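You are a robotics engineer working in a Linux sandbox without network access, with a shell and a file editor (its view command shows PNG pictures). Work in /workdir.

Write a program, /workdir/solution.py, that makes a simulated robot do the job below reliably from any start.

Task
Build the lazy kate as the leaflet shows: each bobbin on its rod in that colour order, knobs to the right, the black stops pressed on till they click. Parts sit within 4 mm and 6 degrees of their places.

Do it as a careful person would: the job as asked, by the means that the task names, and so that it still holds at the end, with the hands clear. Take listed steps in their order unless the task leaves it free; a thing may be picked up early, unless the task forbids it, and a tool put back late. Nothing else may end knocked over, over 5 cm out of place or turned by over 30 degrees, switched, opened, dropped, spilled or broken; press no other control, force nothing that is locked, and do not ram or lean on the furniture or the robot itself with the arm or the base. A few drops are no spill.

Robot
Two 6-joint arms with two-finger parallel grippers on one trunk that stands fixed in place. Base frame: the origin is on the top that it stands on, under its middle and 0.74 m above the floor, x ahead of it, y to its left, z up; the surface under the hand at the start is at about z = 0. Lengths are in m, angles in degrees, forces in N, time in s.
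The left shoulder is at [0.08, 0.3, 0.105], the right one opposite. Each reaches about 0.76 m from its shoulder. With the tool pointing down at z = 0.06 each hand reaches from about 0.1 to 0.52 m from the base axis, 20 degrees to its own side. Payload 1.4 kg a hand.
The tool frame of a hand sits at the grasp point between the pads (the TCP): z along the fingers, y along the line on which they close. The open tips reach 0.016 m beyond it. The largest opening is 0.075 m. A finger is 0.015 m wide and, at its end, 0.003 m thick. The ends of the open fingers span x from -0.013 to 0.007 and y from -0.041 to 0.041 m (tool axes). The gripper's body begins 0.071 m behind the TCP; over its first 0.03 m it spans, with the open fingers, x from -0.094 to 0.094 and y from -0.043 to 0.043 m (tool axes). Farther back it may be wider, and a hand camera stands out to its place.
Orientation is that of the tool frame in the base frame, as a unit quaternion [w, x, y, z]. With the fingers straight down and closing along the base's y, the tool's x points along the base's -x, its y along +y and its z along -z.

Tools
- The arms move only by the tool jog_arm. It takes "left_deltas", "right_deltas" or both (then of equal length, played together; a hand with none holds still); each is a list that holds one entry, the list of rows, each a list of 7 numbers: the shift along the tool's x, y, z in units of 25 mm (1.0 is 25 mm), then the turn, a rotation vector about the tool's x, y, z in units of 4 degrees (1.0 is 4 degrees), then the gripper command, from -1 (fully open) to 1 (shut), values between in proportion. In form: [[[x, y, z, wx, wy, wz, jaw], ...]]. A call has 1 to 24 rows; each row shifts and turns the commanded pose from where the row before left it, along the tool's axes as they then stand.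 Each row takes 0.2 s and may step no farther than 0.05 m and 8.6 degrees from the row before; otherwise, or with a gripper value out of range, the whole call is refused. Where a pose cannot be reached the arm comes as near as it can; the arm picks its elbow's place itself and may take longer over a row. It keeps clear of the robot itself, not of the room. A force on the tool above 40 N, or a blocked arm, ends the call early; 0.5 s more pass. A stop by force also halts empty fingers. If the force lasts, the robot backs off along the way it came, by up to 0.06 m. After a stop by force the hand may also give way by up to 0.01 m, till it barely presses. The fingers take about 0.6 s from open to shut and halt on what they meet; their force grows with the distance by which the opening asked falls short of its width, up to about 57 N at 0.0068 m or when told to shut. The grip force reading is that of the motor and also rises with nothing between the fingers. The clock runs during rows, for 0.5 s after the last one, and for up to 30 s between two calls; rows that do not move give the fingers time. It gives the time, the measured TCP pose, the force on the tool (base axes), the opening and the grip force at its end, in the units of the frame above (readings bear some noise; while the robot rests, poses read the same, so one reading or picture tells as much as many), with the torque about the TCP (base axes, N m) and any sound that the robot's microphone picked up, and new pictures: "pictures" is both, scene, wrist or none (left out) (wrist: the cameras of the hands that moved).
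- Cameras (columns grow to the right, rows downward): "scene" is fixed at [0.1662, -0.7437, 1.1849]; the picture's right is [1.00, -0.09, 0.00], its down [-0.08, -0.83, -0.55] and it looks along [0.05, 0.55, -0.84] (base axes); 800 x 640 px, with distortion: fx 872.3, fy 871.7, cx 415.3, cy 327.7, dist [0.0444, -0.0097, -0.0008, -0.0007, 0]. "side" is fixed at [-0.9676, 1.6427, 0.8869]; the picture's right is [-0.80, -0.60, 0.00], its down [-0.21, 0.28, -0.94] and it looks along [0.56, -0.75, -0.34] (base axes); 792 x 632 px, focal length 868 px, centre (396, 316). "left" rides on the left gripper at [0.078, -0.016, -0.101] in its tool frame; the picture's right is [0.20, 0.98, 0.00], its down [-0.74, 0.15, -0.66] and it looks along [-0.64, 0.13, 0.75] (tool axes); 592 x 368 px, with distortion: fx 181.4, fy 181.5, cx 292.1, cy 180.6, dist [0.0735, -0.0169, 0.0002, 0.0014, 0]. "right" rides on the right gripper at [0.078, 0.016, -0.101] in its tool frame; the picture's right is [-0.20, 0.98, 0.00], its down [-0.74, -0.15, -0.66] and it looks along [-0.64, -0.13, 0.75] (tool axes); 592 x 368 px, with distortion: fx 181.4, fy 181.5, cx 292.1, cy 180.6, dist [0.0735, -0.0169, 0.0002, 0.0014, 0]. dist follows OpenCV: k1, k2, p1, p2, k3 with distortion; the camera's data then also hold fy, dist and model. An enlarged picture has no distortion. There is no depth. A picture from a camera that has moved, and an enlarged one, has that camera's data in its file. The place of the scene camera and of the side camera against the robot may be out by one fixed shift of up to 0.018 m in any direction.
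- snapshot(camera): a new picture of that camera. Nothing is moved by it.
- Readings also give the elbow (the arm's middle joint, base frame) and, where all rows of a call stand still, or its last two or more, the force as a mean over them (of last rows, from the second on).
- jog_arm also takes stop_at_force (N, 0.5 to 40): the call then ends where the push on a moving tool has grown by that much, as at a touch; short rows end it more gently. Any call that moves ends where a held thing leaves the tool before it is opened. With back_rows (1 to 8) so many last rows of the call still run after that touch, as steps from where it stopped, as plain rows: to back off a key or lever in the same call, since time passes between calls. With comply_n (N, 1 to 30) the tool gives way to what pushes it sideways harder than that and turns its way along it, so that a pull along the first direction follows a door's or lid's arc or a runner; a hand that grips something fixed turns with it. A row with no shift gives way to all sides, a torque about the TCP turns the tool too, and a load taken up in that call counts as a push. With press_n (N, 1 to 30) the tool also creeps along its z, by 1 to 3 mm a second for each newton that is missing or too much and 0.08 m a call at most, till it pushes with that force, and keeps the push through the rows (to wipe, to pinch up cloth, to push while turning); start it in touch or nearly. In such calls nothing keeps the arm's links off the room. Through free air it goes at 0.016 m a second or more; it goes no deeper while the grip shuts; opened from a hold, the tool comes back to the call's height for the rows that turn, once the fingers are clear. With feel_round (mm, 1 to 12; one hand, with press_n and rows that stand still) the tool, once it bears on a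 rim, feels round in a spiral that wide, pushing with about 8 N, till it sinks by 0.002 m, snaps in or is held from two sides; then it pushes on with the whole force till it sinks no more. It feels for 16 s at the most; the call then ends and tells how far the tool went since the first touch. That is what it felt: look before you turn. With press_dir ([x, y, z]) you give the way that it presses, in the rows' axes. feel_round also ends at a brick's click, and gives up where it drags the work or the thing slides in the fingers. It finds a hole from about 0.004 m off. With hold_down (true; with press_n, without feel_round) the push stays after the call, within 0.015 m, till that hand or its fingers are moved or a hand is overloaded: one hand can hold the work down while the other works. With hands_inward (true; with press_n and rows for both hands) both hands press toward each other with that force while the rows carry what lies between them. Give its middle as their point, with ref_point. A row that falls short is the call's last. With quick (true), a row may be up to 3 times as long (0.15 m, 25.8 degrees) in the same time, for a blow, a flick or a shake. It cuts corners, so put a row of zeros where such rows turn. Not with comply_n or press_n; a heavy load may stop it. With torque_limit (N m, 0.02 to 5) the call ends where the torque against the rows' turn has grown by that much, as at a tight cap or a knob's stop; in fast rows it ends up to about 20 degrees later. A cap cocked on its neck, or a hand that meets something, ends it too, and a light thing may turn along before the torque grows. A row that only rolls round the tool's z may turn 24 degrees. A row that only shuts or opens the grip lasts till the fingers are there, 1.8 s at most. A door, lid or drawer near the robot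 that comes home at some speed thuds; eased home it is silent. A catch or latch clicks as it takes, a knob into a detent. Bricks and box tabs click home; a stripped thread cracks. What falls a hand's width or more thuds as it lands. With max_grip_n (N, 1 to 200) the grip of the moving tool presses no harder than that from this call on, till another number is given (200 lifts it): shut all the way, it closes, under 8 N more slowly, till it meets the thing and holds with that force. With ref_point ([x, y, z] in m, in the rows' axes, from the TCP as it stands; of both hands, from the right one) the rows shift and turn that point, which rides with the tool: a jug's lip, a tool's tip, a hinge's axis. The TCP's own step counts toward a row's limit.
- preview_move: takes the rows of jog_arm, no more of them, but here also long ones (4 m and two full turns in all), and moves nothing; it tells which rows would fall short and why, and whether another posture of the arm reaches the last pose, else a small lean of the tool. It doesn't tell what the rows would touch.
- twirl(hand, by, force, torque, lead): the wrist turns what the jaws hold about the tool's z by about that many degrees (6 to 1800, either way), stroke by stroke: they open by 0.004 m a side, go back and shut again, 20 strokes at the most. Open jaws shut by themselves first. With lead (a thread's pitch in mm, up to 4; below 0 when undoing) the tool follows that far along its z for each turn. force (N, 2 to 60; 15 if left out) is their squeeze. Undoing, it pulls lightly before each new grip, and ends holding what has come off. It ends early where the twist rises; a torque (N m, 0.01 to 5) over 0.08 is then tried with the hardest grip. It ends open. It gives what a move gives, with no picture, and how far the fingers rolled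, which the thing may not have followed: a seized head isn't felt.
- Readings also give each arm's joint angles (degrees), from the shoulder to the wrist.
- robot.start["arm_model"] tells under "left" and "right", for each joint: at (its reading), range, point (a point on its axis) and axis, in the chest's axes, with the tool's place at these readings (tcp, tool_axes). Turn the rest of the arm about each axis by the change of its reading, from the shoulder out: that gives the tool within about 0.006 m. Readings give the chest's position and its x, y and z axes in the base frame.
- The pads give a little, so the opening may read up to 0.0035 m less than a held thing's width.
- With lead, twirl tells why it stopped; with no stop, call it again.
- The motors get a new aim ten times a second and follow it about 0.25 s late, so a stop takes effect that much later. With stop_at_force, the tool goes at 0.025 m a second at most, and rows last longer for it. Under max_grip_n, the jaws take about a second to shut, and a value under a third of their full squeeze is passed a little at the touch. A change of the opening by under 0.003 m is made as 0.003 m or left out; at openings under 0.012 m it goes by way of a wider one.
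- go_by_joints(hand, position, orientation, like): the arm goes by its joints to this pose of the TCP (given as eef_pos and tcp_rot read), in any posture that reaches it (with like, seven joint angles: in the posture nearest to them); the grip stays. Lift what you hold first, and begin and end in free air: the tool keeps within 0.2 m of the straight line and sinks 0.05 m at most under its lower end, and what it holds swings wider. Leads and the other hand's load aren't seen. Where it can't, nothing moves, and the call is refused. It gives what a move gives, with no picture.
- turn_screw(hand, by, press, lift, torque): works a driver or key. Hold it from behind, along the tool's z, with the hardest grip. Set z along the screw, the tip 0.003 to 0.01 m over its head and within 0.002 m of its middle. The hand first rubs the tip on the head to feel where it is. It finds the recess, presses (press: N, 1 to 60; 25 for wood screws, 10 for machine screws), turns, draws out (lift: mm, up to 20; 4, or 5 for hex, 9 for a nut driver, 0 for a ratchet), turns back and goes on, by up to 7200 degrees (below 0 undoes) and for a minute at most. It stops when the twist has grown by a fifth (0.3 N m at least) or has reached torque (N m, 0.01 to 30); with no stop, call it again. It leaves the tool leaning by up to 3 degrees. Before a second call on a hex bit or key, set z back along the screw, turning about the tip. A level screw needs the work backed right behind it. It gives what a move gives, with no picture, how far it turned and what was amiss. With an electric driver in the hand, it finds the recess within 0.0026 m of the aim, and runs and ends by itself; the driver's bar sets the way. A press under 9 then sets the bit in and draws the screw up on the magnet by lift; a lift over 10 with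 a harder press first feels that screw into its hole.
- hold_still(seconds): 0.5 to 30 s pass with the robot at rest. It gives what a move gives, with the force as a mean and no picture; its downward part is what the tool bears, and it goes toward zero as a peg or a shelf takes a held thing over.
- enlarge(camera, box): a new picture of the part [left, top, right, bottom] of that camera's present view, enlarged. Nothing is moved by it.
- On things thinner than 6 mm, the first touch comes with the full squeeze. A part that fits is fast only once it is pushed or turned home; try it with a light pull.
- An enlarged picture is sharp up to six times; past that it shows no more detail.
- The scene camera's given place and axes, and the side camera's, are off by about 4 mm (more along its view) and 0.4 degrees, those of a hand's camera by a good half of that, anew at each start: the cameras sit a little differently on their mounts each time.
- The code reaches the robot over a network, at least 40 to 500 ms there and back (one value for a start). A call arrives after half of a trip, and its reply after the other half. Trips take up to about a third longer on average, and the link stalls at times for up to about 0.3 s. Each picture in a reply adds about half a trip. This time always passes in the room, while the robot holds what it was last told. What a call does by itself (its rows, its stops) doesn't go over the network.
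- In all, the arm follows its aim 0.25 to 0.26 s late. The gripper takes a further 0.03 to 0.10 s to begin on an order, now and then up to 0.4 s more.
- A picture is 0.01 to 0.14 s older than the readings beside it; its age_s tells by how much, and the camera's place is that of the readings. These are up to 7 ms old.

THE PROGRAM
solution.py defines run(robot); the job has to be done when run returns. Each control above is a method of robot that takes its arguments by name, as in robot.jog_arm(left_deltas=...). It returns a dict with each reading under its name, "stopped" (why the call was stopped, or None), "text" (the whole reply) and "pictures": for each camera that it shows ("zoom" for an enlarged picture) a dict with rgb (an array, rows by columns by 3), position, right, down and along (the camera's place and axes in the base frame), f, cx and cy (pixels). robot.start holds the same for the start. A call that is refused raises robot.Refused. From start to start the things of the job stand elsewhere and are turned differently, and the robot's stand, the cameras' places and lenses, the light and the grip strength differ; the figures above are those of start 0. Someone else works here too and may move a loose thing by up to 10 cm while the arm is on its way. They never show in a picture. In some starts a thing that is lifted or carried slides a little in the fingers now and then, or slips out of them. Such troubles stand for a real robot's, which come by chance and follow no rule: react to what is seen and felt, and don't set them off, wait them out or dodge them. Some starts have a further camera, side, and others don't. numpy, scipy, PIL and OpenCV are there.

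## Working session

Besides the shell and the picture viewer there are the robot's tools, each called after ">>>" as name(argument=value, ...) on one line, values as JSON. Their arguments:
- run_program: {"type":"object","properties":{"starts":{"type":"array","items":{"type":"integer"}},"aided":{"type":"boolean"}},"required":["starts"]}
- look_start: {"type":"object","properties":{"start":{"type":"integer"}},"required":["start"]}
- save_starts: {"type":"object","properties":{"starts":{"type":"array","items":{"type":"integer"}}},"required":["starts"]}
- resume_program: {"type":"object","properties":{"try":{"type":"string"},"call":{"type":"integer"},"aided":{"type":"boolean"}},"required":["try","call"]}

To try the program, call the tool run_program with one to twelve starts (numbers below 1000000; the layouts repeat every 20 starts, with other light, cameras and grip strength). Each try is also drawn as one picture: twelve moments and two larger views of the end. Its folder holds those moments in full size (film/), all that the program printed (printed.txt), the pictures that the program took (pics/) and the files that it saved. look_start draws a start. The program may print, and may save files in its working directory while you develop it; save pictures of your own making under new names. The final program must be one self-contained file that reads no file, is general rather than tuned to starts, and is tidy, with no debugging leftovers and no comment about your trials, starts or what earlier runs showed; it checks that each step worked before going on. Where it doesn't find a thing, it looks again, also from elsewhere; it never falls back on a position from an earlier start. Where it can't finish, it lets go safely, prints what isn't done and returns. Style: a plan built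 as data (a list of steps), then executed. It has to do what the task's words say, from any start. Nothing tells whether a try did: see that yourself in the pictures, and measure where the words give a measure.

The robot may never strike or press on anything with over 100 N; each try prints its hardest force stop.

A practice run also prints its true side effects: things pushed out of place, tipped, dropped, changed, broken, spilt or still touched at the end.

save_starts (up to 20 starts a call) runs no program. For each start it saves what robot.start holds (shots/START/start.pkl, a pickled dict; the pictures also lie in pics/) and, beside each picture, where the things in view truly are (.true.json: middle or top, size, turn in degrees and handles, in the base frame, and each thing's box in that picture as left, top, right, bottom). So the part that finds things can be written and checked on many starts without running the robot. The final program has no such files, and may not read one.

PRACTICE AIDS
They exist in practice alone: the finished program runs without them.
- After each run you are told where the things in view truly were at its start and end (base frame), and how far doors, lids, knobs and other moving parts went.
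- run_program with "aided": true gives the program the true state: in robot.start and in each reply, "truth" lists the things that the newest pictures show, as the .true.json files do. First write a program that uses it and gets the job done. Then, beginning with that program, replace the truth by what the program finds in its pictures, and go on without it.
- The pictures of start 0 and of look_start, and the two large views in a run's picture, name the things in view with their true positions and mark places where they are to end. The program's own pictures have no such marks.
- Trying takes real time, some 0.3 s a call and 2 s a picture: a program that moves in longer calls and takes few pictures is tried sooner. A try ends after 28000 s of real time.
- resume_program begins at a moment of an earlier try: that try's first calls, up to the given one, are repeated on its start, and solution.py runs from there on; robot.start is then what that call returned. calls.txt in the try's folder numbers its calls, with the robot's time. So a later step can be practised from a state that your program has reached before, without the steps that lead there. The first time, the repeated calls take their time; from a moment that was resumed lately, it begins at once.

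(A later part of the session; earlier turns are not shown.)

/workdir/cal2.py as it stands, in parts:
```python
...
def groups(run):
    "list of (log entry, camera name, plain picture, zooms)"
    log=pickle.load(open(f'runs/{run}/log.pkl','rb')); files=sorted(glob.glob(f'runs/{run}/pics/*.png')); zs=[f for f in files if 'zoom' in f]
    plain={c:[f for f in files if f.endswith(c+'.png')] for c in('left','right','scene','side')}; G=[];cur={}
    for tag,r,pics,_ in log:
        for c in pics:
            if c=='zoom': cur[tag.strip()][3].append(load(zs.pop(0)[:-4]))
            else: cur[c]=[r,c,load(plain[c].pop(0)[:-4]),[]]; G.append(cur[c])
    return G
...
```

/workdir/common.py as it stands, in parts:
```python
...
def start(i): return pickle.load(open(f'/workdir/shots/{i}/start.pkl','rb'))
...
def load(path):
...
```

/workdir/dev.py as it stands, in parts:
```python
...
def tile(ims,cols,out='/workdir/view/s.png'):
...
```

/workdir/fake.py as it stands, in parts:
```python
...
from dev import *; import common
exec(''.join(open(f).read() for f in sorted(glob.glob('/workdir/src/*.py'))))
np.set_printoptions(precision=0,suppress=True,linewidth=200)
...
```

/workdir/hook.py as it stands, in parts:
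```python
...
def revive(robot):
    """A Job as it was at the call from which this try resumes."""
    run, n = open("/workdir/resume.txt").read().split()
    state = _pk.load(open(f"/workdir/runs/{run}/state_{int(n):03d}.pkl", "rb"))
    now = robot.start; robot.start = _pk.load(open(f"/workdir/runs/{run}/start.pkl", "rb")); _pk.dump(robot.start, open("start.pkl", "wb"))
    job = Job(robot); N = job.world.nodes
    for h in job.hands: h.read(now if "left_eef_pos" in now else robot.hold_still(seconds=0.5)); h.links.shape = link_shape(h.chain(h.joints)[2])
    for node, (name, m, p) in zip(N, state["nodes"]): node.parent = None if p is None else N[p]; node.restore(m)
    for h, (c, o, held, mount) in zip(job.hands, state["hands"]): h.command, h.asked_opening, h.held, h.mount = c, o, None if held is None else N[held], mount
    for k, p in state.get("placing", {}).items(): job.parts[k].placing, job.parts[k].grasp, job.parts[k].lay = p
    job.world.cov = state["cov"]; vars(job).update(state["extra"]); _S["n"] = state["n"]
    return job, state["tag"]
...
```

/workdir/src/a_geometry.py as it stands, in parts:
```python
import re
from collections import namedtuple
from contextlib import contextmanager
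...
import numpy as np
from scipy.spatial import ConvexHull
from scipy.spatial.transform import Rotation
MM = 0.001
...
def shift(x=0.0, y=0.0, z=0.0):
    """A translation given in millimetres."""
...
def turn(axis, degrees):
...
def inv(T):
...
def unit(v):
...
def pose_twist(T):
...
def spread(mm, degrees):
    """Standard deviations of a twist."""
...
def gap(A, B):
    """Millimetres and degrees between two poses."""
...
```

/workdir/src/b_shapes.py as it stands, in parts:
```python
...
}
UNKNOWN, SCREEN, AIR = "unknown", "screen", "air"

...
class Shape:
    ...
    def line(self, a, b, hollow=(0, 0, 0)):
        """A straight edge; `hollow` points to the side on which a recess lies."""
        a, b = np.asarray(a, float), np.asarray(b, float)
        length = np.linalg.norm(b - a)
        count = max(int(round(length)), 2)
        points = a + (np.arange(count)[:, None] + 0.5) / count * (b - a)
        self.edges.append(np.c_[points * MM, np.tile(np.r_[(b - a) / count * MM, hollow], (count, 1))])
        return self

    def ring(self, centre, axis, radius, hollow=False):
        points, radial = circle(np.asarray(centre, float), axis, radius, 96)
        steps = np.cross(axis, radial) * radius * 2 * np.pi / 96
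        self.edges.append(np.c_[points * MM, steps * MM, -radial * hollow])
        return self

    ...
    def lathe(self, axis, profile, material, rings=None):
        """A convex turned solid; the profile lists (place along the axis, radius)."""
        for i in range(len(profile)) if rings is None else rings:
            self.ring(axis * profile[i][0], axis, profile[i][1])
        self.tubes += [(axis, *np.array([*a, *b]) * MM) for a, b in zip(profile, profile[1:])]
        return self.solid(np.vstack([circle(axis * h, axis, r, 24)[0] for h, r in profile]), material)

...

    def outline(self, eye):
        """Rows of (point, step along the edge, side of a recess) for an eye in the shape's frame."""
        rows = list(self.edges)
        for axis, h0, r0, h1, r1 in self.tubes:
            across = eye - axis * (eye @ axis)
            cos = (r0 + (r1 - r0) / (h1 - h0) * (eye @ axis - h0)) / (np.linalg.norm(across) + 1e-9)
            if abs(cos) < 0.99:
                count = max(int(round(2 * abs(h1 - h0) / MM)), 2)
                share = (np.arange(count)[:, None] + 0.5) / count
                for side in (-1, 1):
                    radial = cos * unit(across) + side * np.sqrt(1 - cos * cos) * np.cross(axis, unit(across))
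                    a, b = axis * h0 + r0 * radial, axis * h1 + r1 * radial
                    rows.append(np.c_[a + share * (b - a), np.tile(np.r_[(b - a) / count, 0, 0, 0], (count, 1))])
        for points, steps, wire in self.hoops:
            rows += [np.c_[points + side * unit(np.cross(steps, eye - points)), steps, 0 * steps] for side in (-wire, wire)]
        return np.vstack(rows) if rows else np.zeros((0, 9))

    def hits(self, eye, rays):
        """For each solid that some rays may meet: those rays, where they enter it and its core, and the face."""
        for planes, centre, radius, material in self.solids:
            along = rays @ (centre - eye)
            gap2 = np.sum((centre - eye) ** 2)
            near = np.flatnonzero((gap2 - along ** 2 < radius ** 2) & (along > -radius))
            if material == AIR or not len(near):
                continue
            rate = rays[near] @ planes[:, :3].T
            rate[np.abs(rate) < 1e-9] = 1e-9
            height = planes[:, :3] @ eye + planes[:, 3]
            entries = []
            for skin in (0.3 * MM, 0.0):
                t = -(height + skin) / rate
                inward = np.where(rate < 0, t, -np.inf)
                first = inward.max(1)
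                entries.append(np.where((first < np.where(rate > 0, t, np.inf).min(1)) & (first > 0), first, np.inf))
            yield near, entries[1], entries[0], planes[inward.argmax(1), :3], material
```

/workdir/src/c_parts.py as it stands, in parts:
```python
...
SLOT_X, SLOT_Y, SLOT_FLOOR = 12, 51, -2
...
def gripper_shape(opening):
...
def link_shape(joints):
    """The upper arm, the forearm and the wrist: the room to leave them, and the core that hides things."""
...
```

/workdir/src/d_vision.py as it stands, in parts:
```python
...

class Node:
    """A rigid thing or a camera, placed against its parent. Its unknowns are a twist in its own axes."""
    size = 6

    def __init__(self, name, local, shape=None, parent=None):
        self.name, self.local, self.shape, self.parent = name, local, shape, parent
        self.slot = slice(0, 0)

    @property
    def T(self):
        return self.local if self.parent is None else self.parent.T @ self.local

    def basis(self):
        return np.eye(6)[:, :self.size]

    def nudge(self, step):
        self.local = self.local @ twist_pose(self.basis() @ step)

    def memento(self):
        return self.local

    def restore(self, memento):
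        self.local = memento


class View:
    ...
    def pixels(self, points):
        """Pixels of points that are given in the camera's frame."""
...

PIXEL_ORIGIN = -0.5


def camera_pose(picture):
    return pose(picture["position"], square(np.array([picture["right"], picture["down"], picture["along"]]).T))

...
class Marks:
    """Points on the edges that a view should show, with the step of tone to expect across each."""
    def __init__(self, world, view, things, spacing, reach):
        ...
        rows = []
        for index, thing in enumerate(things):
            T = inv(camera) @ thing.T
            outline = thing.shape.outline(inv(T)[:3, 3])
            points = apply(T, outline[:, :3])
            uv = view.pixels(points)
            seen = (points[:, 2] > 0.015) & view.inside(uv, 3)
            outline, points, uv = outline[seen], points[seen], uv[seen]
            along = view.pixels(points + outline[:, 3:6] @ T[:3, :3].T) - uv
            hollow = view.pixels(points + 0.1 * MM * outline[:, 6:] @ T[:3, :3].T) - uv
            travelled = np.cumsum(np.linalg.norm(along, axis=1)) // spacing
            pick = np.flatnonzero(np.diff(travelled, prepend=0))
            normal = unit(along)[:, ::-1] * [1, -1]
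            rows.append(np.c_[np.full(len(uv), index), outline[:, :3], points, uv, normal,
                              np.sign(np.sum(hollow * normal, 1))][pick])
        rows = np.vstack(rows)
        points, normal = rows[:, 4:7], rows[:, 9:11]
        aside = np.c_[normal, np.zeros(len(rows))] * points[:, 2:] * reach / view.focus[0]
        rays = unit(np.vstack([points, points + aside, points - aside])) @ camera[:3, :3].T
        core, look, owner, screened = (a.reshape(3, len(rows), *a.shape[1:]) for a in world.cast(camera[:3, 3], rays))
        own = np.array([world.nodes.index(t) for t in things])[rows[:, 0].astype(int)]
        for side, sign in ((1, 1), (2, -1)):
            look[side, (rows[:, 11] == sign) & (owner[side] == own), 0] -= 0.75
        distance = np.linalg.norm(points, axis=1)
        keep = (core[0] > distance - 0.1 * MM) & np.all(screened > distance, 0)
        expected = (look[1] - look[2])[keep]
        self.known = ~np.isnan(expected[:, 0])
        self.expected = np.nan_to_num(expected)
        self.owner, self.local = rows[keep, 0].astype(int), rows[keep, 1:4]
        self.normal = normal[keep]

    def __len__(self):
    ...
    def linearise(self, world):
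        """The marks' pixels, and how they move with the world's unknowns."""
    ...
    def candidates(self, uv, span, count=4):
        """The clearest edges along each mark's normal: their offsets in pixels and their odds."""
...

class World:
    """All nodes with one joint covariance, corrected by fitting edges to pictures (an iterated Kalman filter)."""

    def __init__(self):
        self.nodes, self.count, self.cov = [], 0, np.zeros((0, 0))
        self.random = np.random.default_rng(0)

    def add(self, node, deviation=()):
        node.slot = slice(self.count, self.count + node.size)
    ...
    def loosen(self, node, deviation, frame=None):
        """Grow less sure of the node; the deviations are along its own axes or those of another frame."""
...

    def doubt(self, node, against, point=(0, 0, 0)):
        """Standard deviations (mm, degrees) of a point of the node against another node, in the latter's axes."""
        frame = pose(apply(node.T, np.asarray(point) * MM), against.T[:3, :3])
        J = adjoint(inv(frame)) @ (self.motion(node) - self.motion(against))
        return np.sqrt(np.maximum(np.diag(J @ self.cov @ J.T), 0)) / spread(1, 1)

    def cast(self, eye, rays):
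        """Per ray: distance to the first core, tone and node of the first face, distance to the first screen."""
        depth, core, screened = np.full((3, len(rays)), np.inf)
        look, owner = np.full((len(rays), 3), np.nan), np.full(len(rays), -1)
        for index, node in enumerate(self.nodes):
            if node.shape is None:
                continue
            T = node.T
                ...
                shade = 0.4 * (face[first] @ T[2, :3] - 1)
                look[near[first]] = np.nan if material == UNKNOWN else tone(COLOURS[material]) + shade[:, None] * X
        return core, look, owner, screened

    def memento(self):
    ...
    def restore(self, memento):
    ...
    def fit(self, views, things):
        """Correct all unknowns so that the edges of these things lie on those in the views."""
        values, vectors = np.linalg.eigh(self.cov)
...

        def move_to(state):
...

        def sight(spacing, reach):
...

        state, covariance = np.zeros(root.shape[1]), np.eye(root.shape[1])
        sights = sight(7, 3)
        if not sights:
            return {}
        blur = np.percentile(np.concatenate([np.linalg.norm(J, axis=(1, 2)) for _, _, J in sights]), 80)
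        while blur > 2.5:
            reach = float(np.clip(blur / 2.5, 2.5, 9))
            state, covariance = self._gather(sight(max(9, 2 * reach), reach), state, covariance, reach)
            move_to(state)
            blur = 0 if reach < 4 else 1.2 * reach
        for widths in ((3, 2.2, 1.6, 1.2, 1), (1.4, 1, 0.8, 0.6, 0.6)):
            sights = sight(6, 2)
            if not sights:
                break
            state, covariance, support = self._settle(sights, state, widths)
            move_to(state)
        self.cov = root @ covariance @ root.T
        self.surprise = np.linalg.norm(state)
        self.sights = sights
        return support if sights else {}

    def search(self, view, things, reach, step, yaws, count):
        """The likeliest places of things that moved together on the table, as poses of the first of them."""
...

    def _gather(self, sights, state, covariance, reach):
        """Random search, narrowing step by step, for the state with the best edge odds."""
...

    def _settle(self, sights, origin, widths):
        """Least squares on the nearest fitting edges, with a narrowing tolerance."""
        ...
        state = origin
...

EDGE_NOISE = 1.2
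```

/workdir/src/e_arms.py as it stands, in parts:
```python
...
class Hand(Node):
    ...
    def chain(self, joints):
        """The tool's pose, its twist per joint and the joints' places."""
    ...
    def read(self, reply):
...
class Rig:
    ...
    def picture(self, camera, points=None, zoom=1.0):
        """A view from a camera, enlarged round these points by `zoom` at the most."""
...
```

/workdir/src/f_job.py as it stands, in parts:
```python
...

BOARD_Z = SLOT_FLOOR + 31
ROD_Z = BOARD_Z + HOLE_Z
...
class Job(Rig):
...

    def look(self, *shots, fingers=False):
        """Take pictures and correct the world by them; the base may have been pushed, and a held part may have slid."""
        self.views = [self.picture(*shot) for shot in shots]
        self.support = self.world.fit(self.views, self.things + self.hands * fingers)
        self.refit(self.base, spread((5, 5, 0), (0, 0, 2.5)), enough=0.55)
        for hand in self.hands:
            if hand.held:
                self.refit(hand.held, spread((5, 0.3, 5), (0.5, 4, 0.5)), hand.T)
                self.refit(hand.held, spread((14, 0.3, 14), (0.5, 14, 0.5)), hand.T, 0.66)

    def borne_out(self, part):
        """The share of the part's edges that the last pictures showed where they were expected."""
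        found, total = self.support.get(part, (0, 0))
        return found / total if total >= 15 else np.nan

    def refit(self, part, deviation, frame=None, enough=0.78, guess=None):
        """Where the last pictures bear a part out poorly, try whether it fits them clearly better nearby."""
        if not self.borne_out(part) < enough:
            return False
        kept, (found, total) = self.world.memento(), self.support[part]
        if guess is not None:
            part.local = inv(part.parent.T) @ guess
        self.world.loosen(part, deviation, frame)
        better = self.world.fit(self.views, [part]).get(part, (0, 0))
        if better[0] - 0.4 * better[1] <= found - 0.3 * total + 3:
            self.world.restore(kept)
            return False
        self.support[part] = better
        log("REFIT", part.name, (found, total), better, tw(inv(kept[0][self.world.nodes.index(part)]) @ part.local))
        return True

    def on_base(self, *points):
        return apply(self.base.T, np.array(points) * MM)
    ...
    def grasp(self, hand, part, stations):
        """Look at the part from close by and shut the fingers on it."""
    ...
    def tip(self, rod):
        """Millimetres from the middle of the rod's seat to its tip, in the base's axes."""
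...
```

```bash
cd /workdir && cp -r src src_v14 && python3 - <<'E'
import re
p='src/b_shapes.py'; s=open(p).read()
s=s.replace('''        self.tubes += [(axis, *np.array([*a, *b]) * MM) for a, b in zip(profile, profile[1:])]
''','''        vague = 0.7 * MM if material == "steel" else 0
        self.tubes += [(axis, *np.array([*a, *b]) * MM, vague) for a, b in zip(profile, profile[1:])]
''')
old=s[s.index('    def outline(self, eye):'):s.index('    def hits(self, eye, rays):')]
new='''    def outline(self, eye):
        """For an eye in the shape's frame, rows of: a point, the step along the edge, the side of a recess, and
        the shift by which the rim of shiny metal may seem to lie elsewhere."""
        rows = list(self.edges)
        for axis, h0, r0, h1, r1, vague in self.tubes:
            across = eye - axis * (eye @ axis)
            cos = (r0 + (r1 - r0) / (h1 - h0) * (eye @ axis - h0)) / (np.linalg.norm(across) + 1e-9)
            if abs(cos) < 0.99:
                count = max(int(round(2 * abs(h1 - h0) / MM)), 2)
                share = (np.arange(count)[:, None] + 0.5) / count
                for side in (-1, 1):
                    radial = cos * unit(across) + side * np.sqrt(1 - cos * cos) * np.cross(axis, unit(across))
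                    a, b = axis * h0 + r0 * radial, axis * h1 + r1 * radial
                    rows.append(np.c_[a + share * (b - a), np.tile(np.r_[(b - a) / count, 0, 0, 0, vague * radial], (count, 1))])
        for points, steps, wire in self.hoops:
            rows += [np.c_[points + side * unit(np.cross(steps, eye - points)), steps] for side in (-wire, wire)]
        return np.vstack([np.pad(block, ((0, 0), (0, 12 - block.shape[1]))) for block in rows])

'''
s=s.replace(old,new); open(p,'w').write(s)

p='src/d_vision.py'; s=open(p).read()
old=s[s.index('            along = view.pixels(points + outline[:, 3:6]'):s.index('        rows = np.vstack(rows)')]
new='''            along, hollow, vague = (view.pixels(points + outline[:, k:k + 3] @ T[:3, :3].T) - uv for k in (3, 6, 9))
            travelled = np.cumsum(np.linalg.norm(along, axis=1)) // spacing
            pick = np.flatnonzero(np.diff(travelled, prepend=0))
            normal = unit(along)[:, ::-1] * [1, -1]
            rows.append(np.c_[np.full(len(uv), index), outline[:, :3], points, uv, normal,
                              np.sign(np.sum(hollow * normal, 1)), np.sum(vague * normal, 1)][pick])
'''
s=s.replace(old,new)
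s=s.replace("        self.normal = normal[keep]\n","        self.normal, self.vague = normal[keep], rows[keep, 12]\n")
old=s[s.index('    def _settle(self'):s.index('EDGE_NOISE = 1.2')]
new='''    @staticmethod
    def _settle(sights, state, widths):
        """Least squares on the nearest fitting edges, with a narrowing tolerance; also tells which marks fit."""
        found = [m.candidates(uv, np.ceil(3 * widths[0])) for m, uv, _ in sights]
        offsets, odds = (np.vstack(a) for a in zip(*found))
        J = np.c_[np.vstack([np.einsum("ni,nij->nj", m.normal, jacobian) for m, _, jacobian in sights]),
                  block_diag(*(m.vague[:, None] for m, _, _ in sights))]
        count = len(state)
        origin = state = np.pad(state, (0, len(sights)))
        for width in widths:
            misses = offsets - (J @ (state - origin))[:, None]
            belief = np.exp(np.minimum(odds, 2.5) - 0.5 * (misses / width) ** 2)
            belief /= belief.sum(1, keepdims=True) + 1
            weight = belief.sum(1)
            goal = (belief * offsets).sum(1) / (weight + 1e-9) + J @ origin
            trust = weight / (EDGE_NOISE * width / widths[-1]) ** 2
            covariance = np.linalg.inv(np.eye(len(state)) + J.T @ (J * trust[:, None]))
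            state = covariance @ (J.T @ (trust * goal))
        fitting = np.split(weight > 0.4, np.cumsum([len(m) for m, _, _ in sights])[:-1])
        return state[:count], covariance[:count, :count], fitting


'''
s=s.replace(old,'').replace('EDGE_NOISE = 1.2\n','') .rstrip('\n')+'\n\n'+new.rstrip('\n')+'\n'
s=s.replace('PIXEL_ORIGIN = -0.5\n\n\n','').replace('class Node:','PIXEL_ORIGIN = -0.5\nEDGE_NOISE = 1.2\n\n\nclass Node:',1)
old=s[s.index('        state, covariance = np.zeros(root.shape[1])'):s.index('    def search(self')]
new='''        state, covariance = np.zeros(root.shape[1]), np.eye(root.shape[1])
        support, sights = Support(), sight(7, 3)
        blur = np.percentile(np.concatenate([np.linalg.norm(J, axis=(1, 2)) for _, _, J in sights]), 80) if sights else 0
        while blur > 2.5:
            reach = float(np.clip(blur / 2.5, 2.5, 9))
            sights = sight(max(9, 2 * reach), reach)
            if sights:
                state, covariance = self._gather(sights, state, covariance, reach)
                move_to(state)
            blur = 0 if reach < 4 else 1.2 * reach
        for widths in ((3, 2.2, 1.6, 1.2, 1), (1.4, 1, 0.8, 0.6, 0.6)):
            sights = sight(6, 2)
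            if sights:
                state, covariance, fitting = self._settle(sights, state, widths)
                support = Support([m for m, _, _ in sights], fitting)
                move_to(state)
        self.cov = root @ covariance @ root.T
        self.surprise, self.sights = np.linalg.norm(state), sights  # dev
        return support

'''
s=s.replace(old,new)
s=s.replace('''        """Correct all unknowns so that the edges of these things lie on those in the views."""''','''        """Correct all unknowns so that the edges of these things lie on those in the views, and tell how well they do."""''')
s=s.replace('class World:','''class Support:
    """How many of each thing's marks lay on fitting edges, view by view."""

    def __init__(self, marks=(), fitting=()):
        self.counts = defaultdict(list)
        for m, fits in zip(marks, fitting):
            for index, thing in enumerate(m.things):
                self.counts[thing].append((np.sum(fits[m.owner == index]), np.sum(m.owner == index)))

    def share(self, thing):
        """The share of fitting marks in the worst of the views that show the thing well; nan if none does."""
        least = max([15] + [0.25 * total for _, total in self.counts[thing]])
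        return min((found / total for found, total in self.counts[thing] if total >= least), default=np.nan)

    def score(self, thing):
        return sum(found - 0.4 * total for found, total in self.counts[thing])


class World:''')
old=s[s.index('    def doubt(self'):s.index('    def cast(self')]
s=s.replace(old,'')
s=s.replace('np.nan if material == UNKNOWN else tone','tone')
open(p,'w').write(s)
p='src/b_shapes.py'; s=open(p).read()
s=s.replace('UNKNOWN, SCREEN, AIR = "unknown", "screen", "air"','SCREEN, AIR = "screen", "air"')
s=s.replace("np.r_[(b - a) / count * MM, hollow], (count, 1))","np.r_[(b - a) / count, hollow] * MM, (count, 1))")
s=s.replace("np.c_[points * MM, steps * MM, -radial * hollow]","np.c_[points, steps, -radial * hollow] * MM")
open(p,'w').write(s)
p='src/a_geometry.py'; s=open(p).read()
s=s.replace('from collections import namedtuple','from collections import defaultdict, namedtuple').replace('from scipy.spatial import ConvexHull','from scipy.linalg import block_diag\nfrom scipy.spatial import ConvexHull')
open(p,'w').write(s)
E
grep -n UNKNOWN src/*.py; head -20 src/d_vision.py; cat runs/014_start61/pics/096_zoom.json; ls runs/014_start61/pics | tr '\n' ' '; sed -n 1,12p runs/014_start61/calls.txt | cut -c1-200
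```

```text
# ---------------------------------------------------------------- what is where, and how surely

PIXEL_ORIGIN = -0.5
EDGE_NOISE = 1.2


class Node:
    """A rigid thing or a camera, placed against its parent. Its unknowns are a twist in its own axes."""
    size = 6

    def __init__(self, name, local, shape=None, parent=None):
        self.name, self.local, self.shape, self.parent = name, local, shape, parent
        self.slot = slice(0, 0)

    @property
    def T(self):
        return self.local if self.parent is None else self.parent.T @ self.local

{"position": [0.2135, -0.3796, 0.1942], "right": [0.9717, -0.2236, -0.0756], "down": [-0.1819, -0.9136, 0.3634], "along": [-0.1503, -0.3394, -0.9285], "f": 345.4, "cx": 342.6, "cy": 329.3, "age_s": 0.04}000_left.json 000_left.png 000_right.json 000_right.png 000_scene.json 000_scene.png 000_side.json 000_side.png 004_right.json 004_right.png 005_left.json 005_left.png 006_zoom.json 006_zoom.png 011_left.json 011_left.png 012_right.json 012_right.png 013_zoom.json 013_zoom.png 016_left.json 016_left.png 017_zoom.json 017_zoom.png 023_zoom.json 023_zoom.png 029_left.json 029_left.png 030_right.json 030_right.png 032_zoom.json 032_zoom.png 033_zoom.json 033_zoom.png 040_zoom.json 040_zoom.png 041_zoom.json 041_zoom.png 047_zoom.json 047_zoom.png 048_zoom.json 048_zoom.png 052_zoom.json 052_zoom.png 053_zoom.json 053_zoom.png 057_left.json 057_left.png 058_zoom.json 058_zoom.png 064_zoom.json 064_zoom.png 070_left.json 070_left.png 071_right.json 071_right.png 073_zoom.json 073_zoom.png 074_zoom.json 074_zoom.png 078_zoom.json 078_zoom.png 079_zoom.json 079_zoom.png 085_zoom.json 085_zoom.png 086_zoom.json 086_zoom.png 090_zoom.json 090_zoom.png 091_zoom.json 091_zoom.png 095_right.json 095_right.png 096_zoom.json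 096_zoom.png 105_zoom.json 105_zoom.png 109_left.json 109_left.png 110_right.json 110_right.png 112_zoom.json 112_zoom.png 113_zoom.json 113_zoom.png 117_zoom.json 117_zoom.png 118_zoom.json 118_zoom.png 121_left.json 121_left.png 122_zoom.json 122_zoom.png 127_zoom.json 127_zoom.png 130_zoom.json 130_zoom.png 131_zoom.json 131_zoom.png 132_zoom.json 132_zoom.png 134_zoom.json 134_zoom.png 135_zoom.json 135_zoom.png 136_zoom.json 136_zoom.png 141_zoom.json 141_zoom.png 142_zoom.json 142_zoom.png 144_zoom.json 144_zoom.png 148_zoom.json 148_zoom.png 149_zoom.json 149_zoom.png 150_zoom.json 150_zoom.png 157_zoom.json 157_zoom.png 158_zoom.json 158_zoom.png 160_zoom.json 160_zoom.png 161_zoom.json 161_zoom.png 167_zoom.json 167_zoom.png 168_zoom.json 168_zoom.png 173_zoom.json 173_zoom.png 174_zoom.json 174_zoom.png 180_zoom.json 180_zoom.png 181_zoom.json 181_zoom.png 183_zoom.json 183_zoom.png 184_zoom.json 184_zoom.png 1 10.3 s jog_arm
2 14.5 s jog_arm
3 14.6 s snapshot
4 15.2 s snapshot
5 16.6 s enlarge
6 20.5 s jog_arm
7 24.2 s jog_arm
8 24.3 s snapshot
9 24.4 s snapshot
10 25.9 s enlarge
11 30.8 s jog_arm
12 30.8 s snapshot
```

```bash
cd /workdir && python3 - <<'E'
p='src/f_job.py'; s=open(p).read()
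def between(a,b): return s[s.index(a):s.index(b)]

# ---- look / refit
s=s.replace(between('    def look(self, *shots','    def on_base(self'),'''    def look(self, *shots, fingers=False):
        """Take pictures and correct the world by them; the base may have been pushed, and a held part may have slid."""
        self.views = [self.picture(*shot) for shot in shots]
        self.support = self.world.fit(self.views, self.things + self.hands * fingers)
        self.refit(self.base, spread((5, 5, 0), (0, 0, 2.5)), enough=0.5)
        for hand in self.hands:
            if hand.held:
                part, slide = hand.held, spread((5, 0.3, 5), (0.5, 4, 0.5))
                self.refit(part, slide, hand.T)
                self.refit(part, slide, hand.T, 0.55, [shift(z=-drop) @ hand.T @ turn(Y, swing) @ part.local
                                                       for drop, swing in SLIDES])

    def refit(self, part, deviation, frame=None, enough=0.75, guesses=None):
        """Where the last pictures bear a part out poorly, try whether it fits them clearly better nearby."""
        if not self.support.share(part) < enough:
            return False
        best = kept = self.world.memento()
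        needed = self.support.score(part, 0.3) + 3
        for guess in guesses or [part.T]:
            part.local = inv(part.parent.T) @ guess
            self.world.loosen(part, deviation, frame)
            support = self.world.fit(self.views, [part])
            if support.score(part) > needed and support.share(part) > 0.4:
                log("REFIT", part.name, self.support.counts[part], support.counts[part], tw(inv(kept[0][self.world.nodes.index(part)]) @ part.local))
                best, needed, self.support.counts[part] = self.world.memento(), support.score(part), support.counts[part]
            self.world.restore(kept)
        self.world.restore(best)
        return best is not kept

''')
s=s.replace('''BOARD_Z = SLOT_FLOOR + 31''','''# Slides in the fingers that are tried when a held part isn't seen where it was: millimetres down, degrees round.
SLIDES = [(0, -21), (0, -14), (0, -7), (0, 7), (0, 14), (0, 21), (10, 0), (20, 0)]

BOARD_Z = SLOT_FLOOR + 31''')
open(p,'w').write(s)
p='src/d_vision.py'; s=open(p).read()
s=s.replace('''    def score(self, thing):
        return sum(found - 0.4 * total''','''    def score(self, thing, toll=0.4):
        return sum(found - toll * total''')
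s=s.replace("append((np.sum(fits[m.owner == index]), np.sum(m.owner == index)))","append((int(np.sum(fits[m.owner == index])), int(np.sum(m.owner == index))))")
open(p,'w').write(s)
E
cat > off.py <<'E'
"""offline: a Job at a checkpoint, with the pictures of given calls"""
import sys,pickle,json,glob,os,types,numpy as np,cv2,time
exec(''.join(open(f).read() for f in sorted(glob.glob('/workdir/src/*.py'))))
np.set_printoptions(precision=1,suppress=True,linewidth=200)
log=print
def tw(T): return pose_twist(T)/spread(1,1)
def load_picture(path):
    p=json.load(open(path[:-4]+'.json')); p['rgb']=cv2.imread(path)[:,:,::-1].copy(); return p
def pic_of(run,call):
    calls=[l.split() for l in open(f'runs/{run}/calls.txt')]
    k=[int(c[0]) for c in calls if c[3] in('snapshot','enlarge')].index(call)
    return load_picture([f for f in sorted(glob.glob(f'runs/{run}/pics/*.png')) if '/000_' not in f][k])
def job_at(run,n,call=None,file='state'):
    R=types.SimpleNamespace(start=pickle.load(open(f'runs/{run}/start.pkl','rb')),Refused=KeyError); j=Job(R); N=j.world.nodes
    st=pickle.load(open(f'runs/{run}/{file}_{n:03d}.pkl','rb')); rec=pickle.load(open(f'runs/{run}/rec.pkl','rb'))
    for node,(name,m,p) in zip(N,st['nodes']): node.parent=None if p is None else N[p]; node.restore(m)
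    for h,(c,o,held,mount) in zip(j.hands,st['hands']):
        h.command,h.asked_opening,h.held,h.mount=c,o,None if held is None else N[held],mount
        r=[r for r in rec if r['side']==h.name and r['n']<=(call or n)][-1]
        h.reading,h.joints=r['reading'],r['joints']; h.opening=h.held.kind.width-2 if h.held else o; h.shape=gripper_shape(h.opening)
        h.twists=np.c_[h.chain(h.joints+h.errors[:6])[1],np.eye(6)]; h.restore(h.errors); h.links.shape=link_shape(h.chain(h.joints)[2])
    for k,p in st['placing'].items(): j.parts[k].placing,j.parts[k].grasp,j.parts[k].lay=p
    j.world.cov=st['cov']; return j
def feed(j,run,calls):
    it=iter(calls)
    def f(camera,**kw):
        p=pic_of(run,next(it)); return dict(pictures={camera:p,'zoom':p})
    j.robot.snapshot=j.robot.enlarge=f
def overlay(j,path):
    ims=[]
    for v in j.views:
        m=Marks(j.world,v,j.things,4,2); im=v.rgb.copy()
        uv,_=m.linearise(j.world); off,odds=m.candidates(uv,3); ok=((np.abs(off)<1)&(odds>0)).any(1)
        for p,o in zip(np.round(uv).astype(int),ok):
            if 0<=p[0]<im.shape[1] and 0<=p[1]<im.shape[0]: im[p[1],p[0]]=(0,255,0) if o else (255,0,255)
        ims.append(im[:368,:592])
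    return np.hstack(ims)
E
cat > t1.py <<'E'
exec(open('off.py').read())
out=[]
for run,n,calls in(('014_start61',97,(96,97)),('014_start74',109,(108,109))):
    j=job_at(run,n); feed(j,run,calls); rod=j.parts['far rod']; t=time.time()
    j.look((j.left.camera,),(j.right.camera,)); print(run,j.support.counts[rod],j.tip(rod),gap(inv(rod.local),rod.grasp),tw(rod.grasp@rod.local),time.time()-t); out.append(overlay(j,None))
cv2.imwrite('view/s.png',np.vstack(out)[:,:,::-1])
E
export OMP_NUM_THREADS=1 OPENBLAS_NUM_THREADS=1; python3 t1.py
```

```text
REFIT far rod [(61, 150), (109, 142)] [(138, 165), (124, 140)] [-0.1 -0.9 -2.1 12.3 -0.1 -1.5]
REFIT far rod [(138, 165), (124, 140)] [(138, 166), (125, 141)] [-0.1 -0.9 -2.1 12.3  0.1 -1.5]
014_start61 [(138, 166), (125, 141)] [  8.9 -52.2  30.3] (np.float64(3.4726000577557605), np.float64(1.909924513205429)) [ 0.2 -1.9  3.  -1.6 -0.8 -0.6] 3.521308183670044
REFIT far rod [(45, 145), (106, 133)] [(77, 150), (116, 148)] [ 1.   0.4  7.2 -0.8 -0.4  0.1]
REFIT far rod [(77, 150), (116, 148)] [(138, 170), (133, 149)] [ 0.8 -0.3  6.  10.3 -0.3 -1.6]
REFIT far rod [(138, 170), (133, 149)] [(141, 170), (131, 149)] [ 0.8 -0.3  5.9 10.3 -0.2 -1.6]
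014_start74 [(141, 170), (131, 149)] [  1.7 -51.2  28.3] (np.float64(5.718741157435671), np.float64(5.69295594804122)) [ 0.2  0.6  6.   5.5 -1.4 -0.3] 3.429558753967285
```

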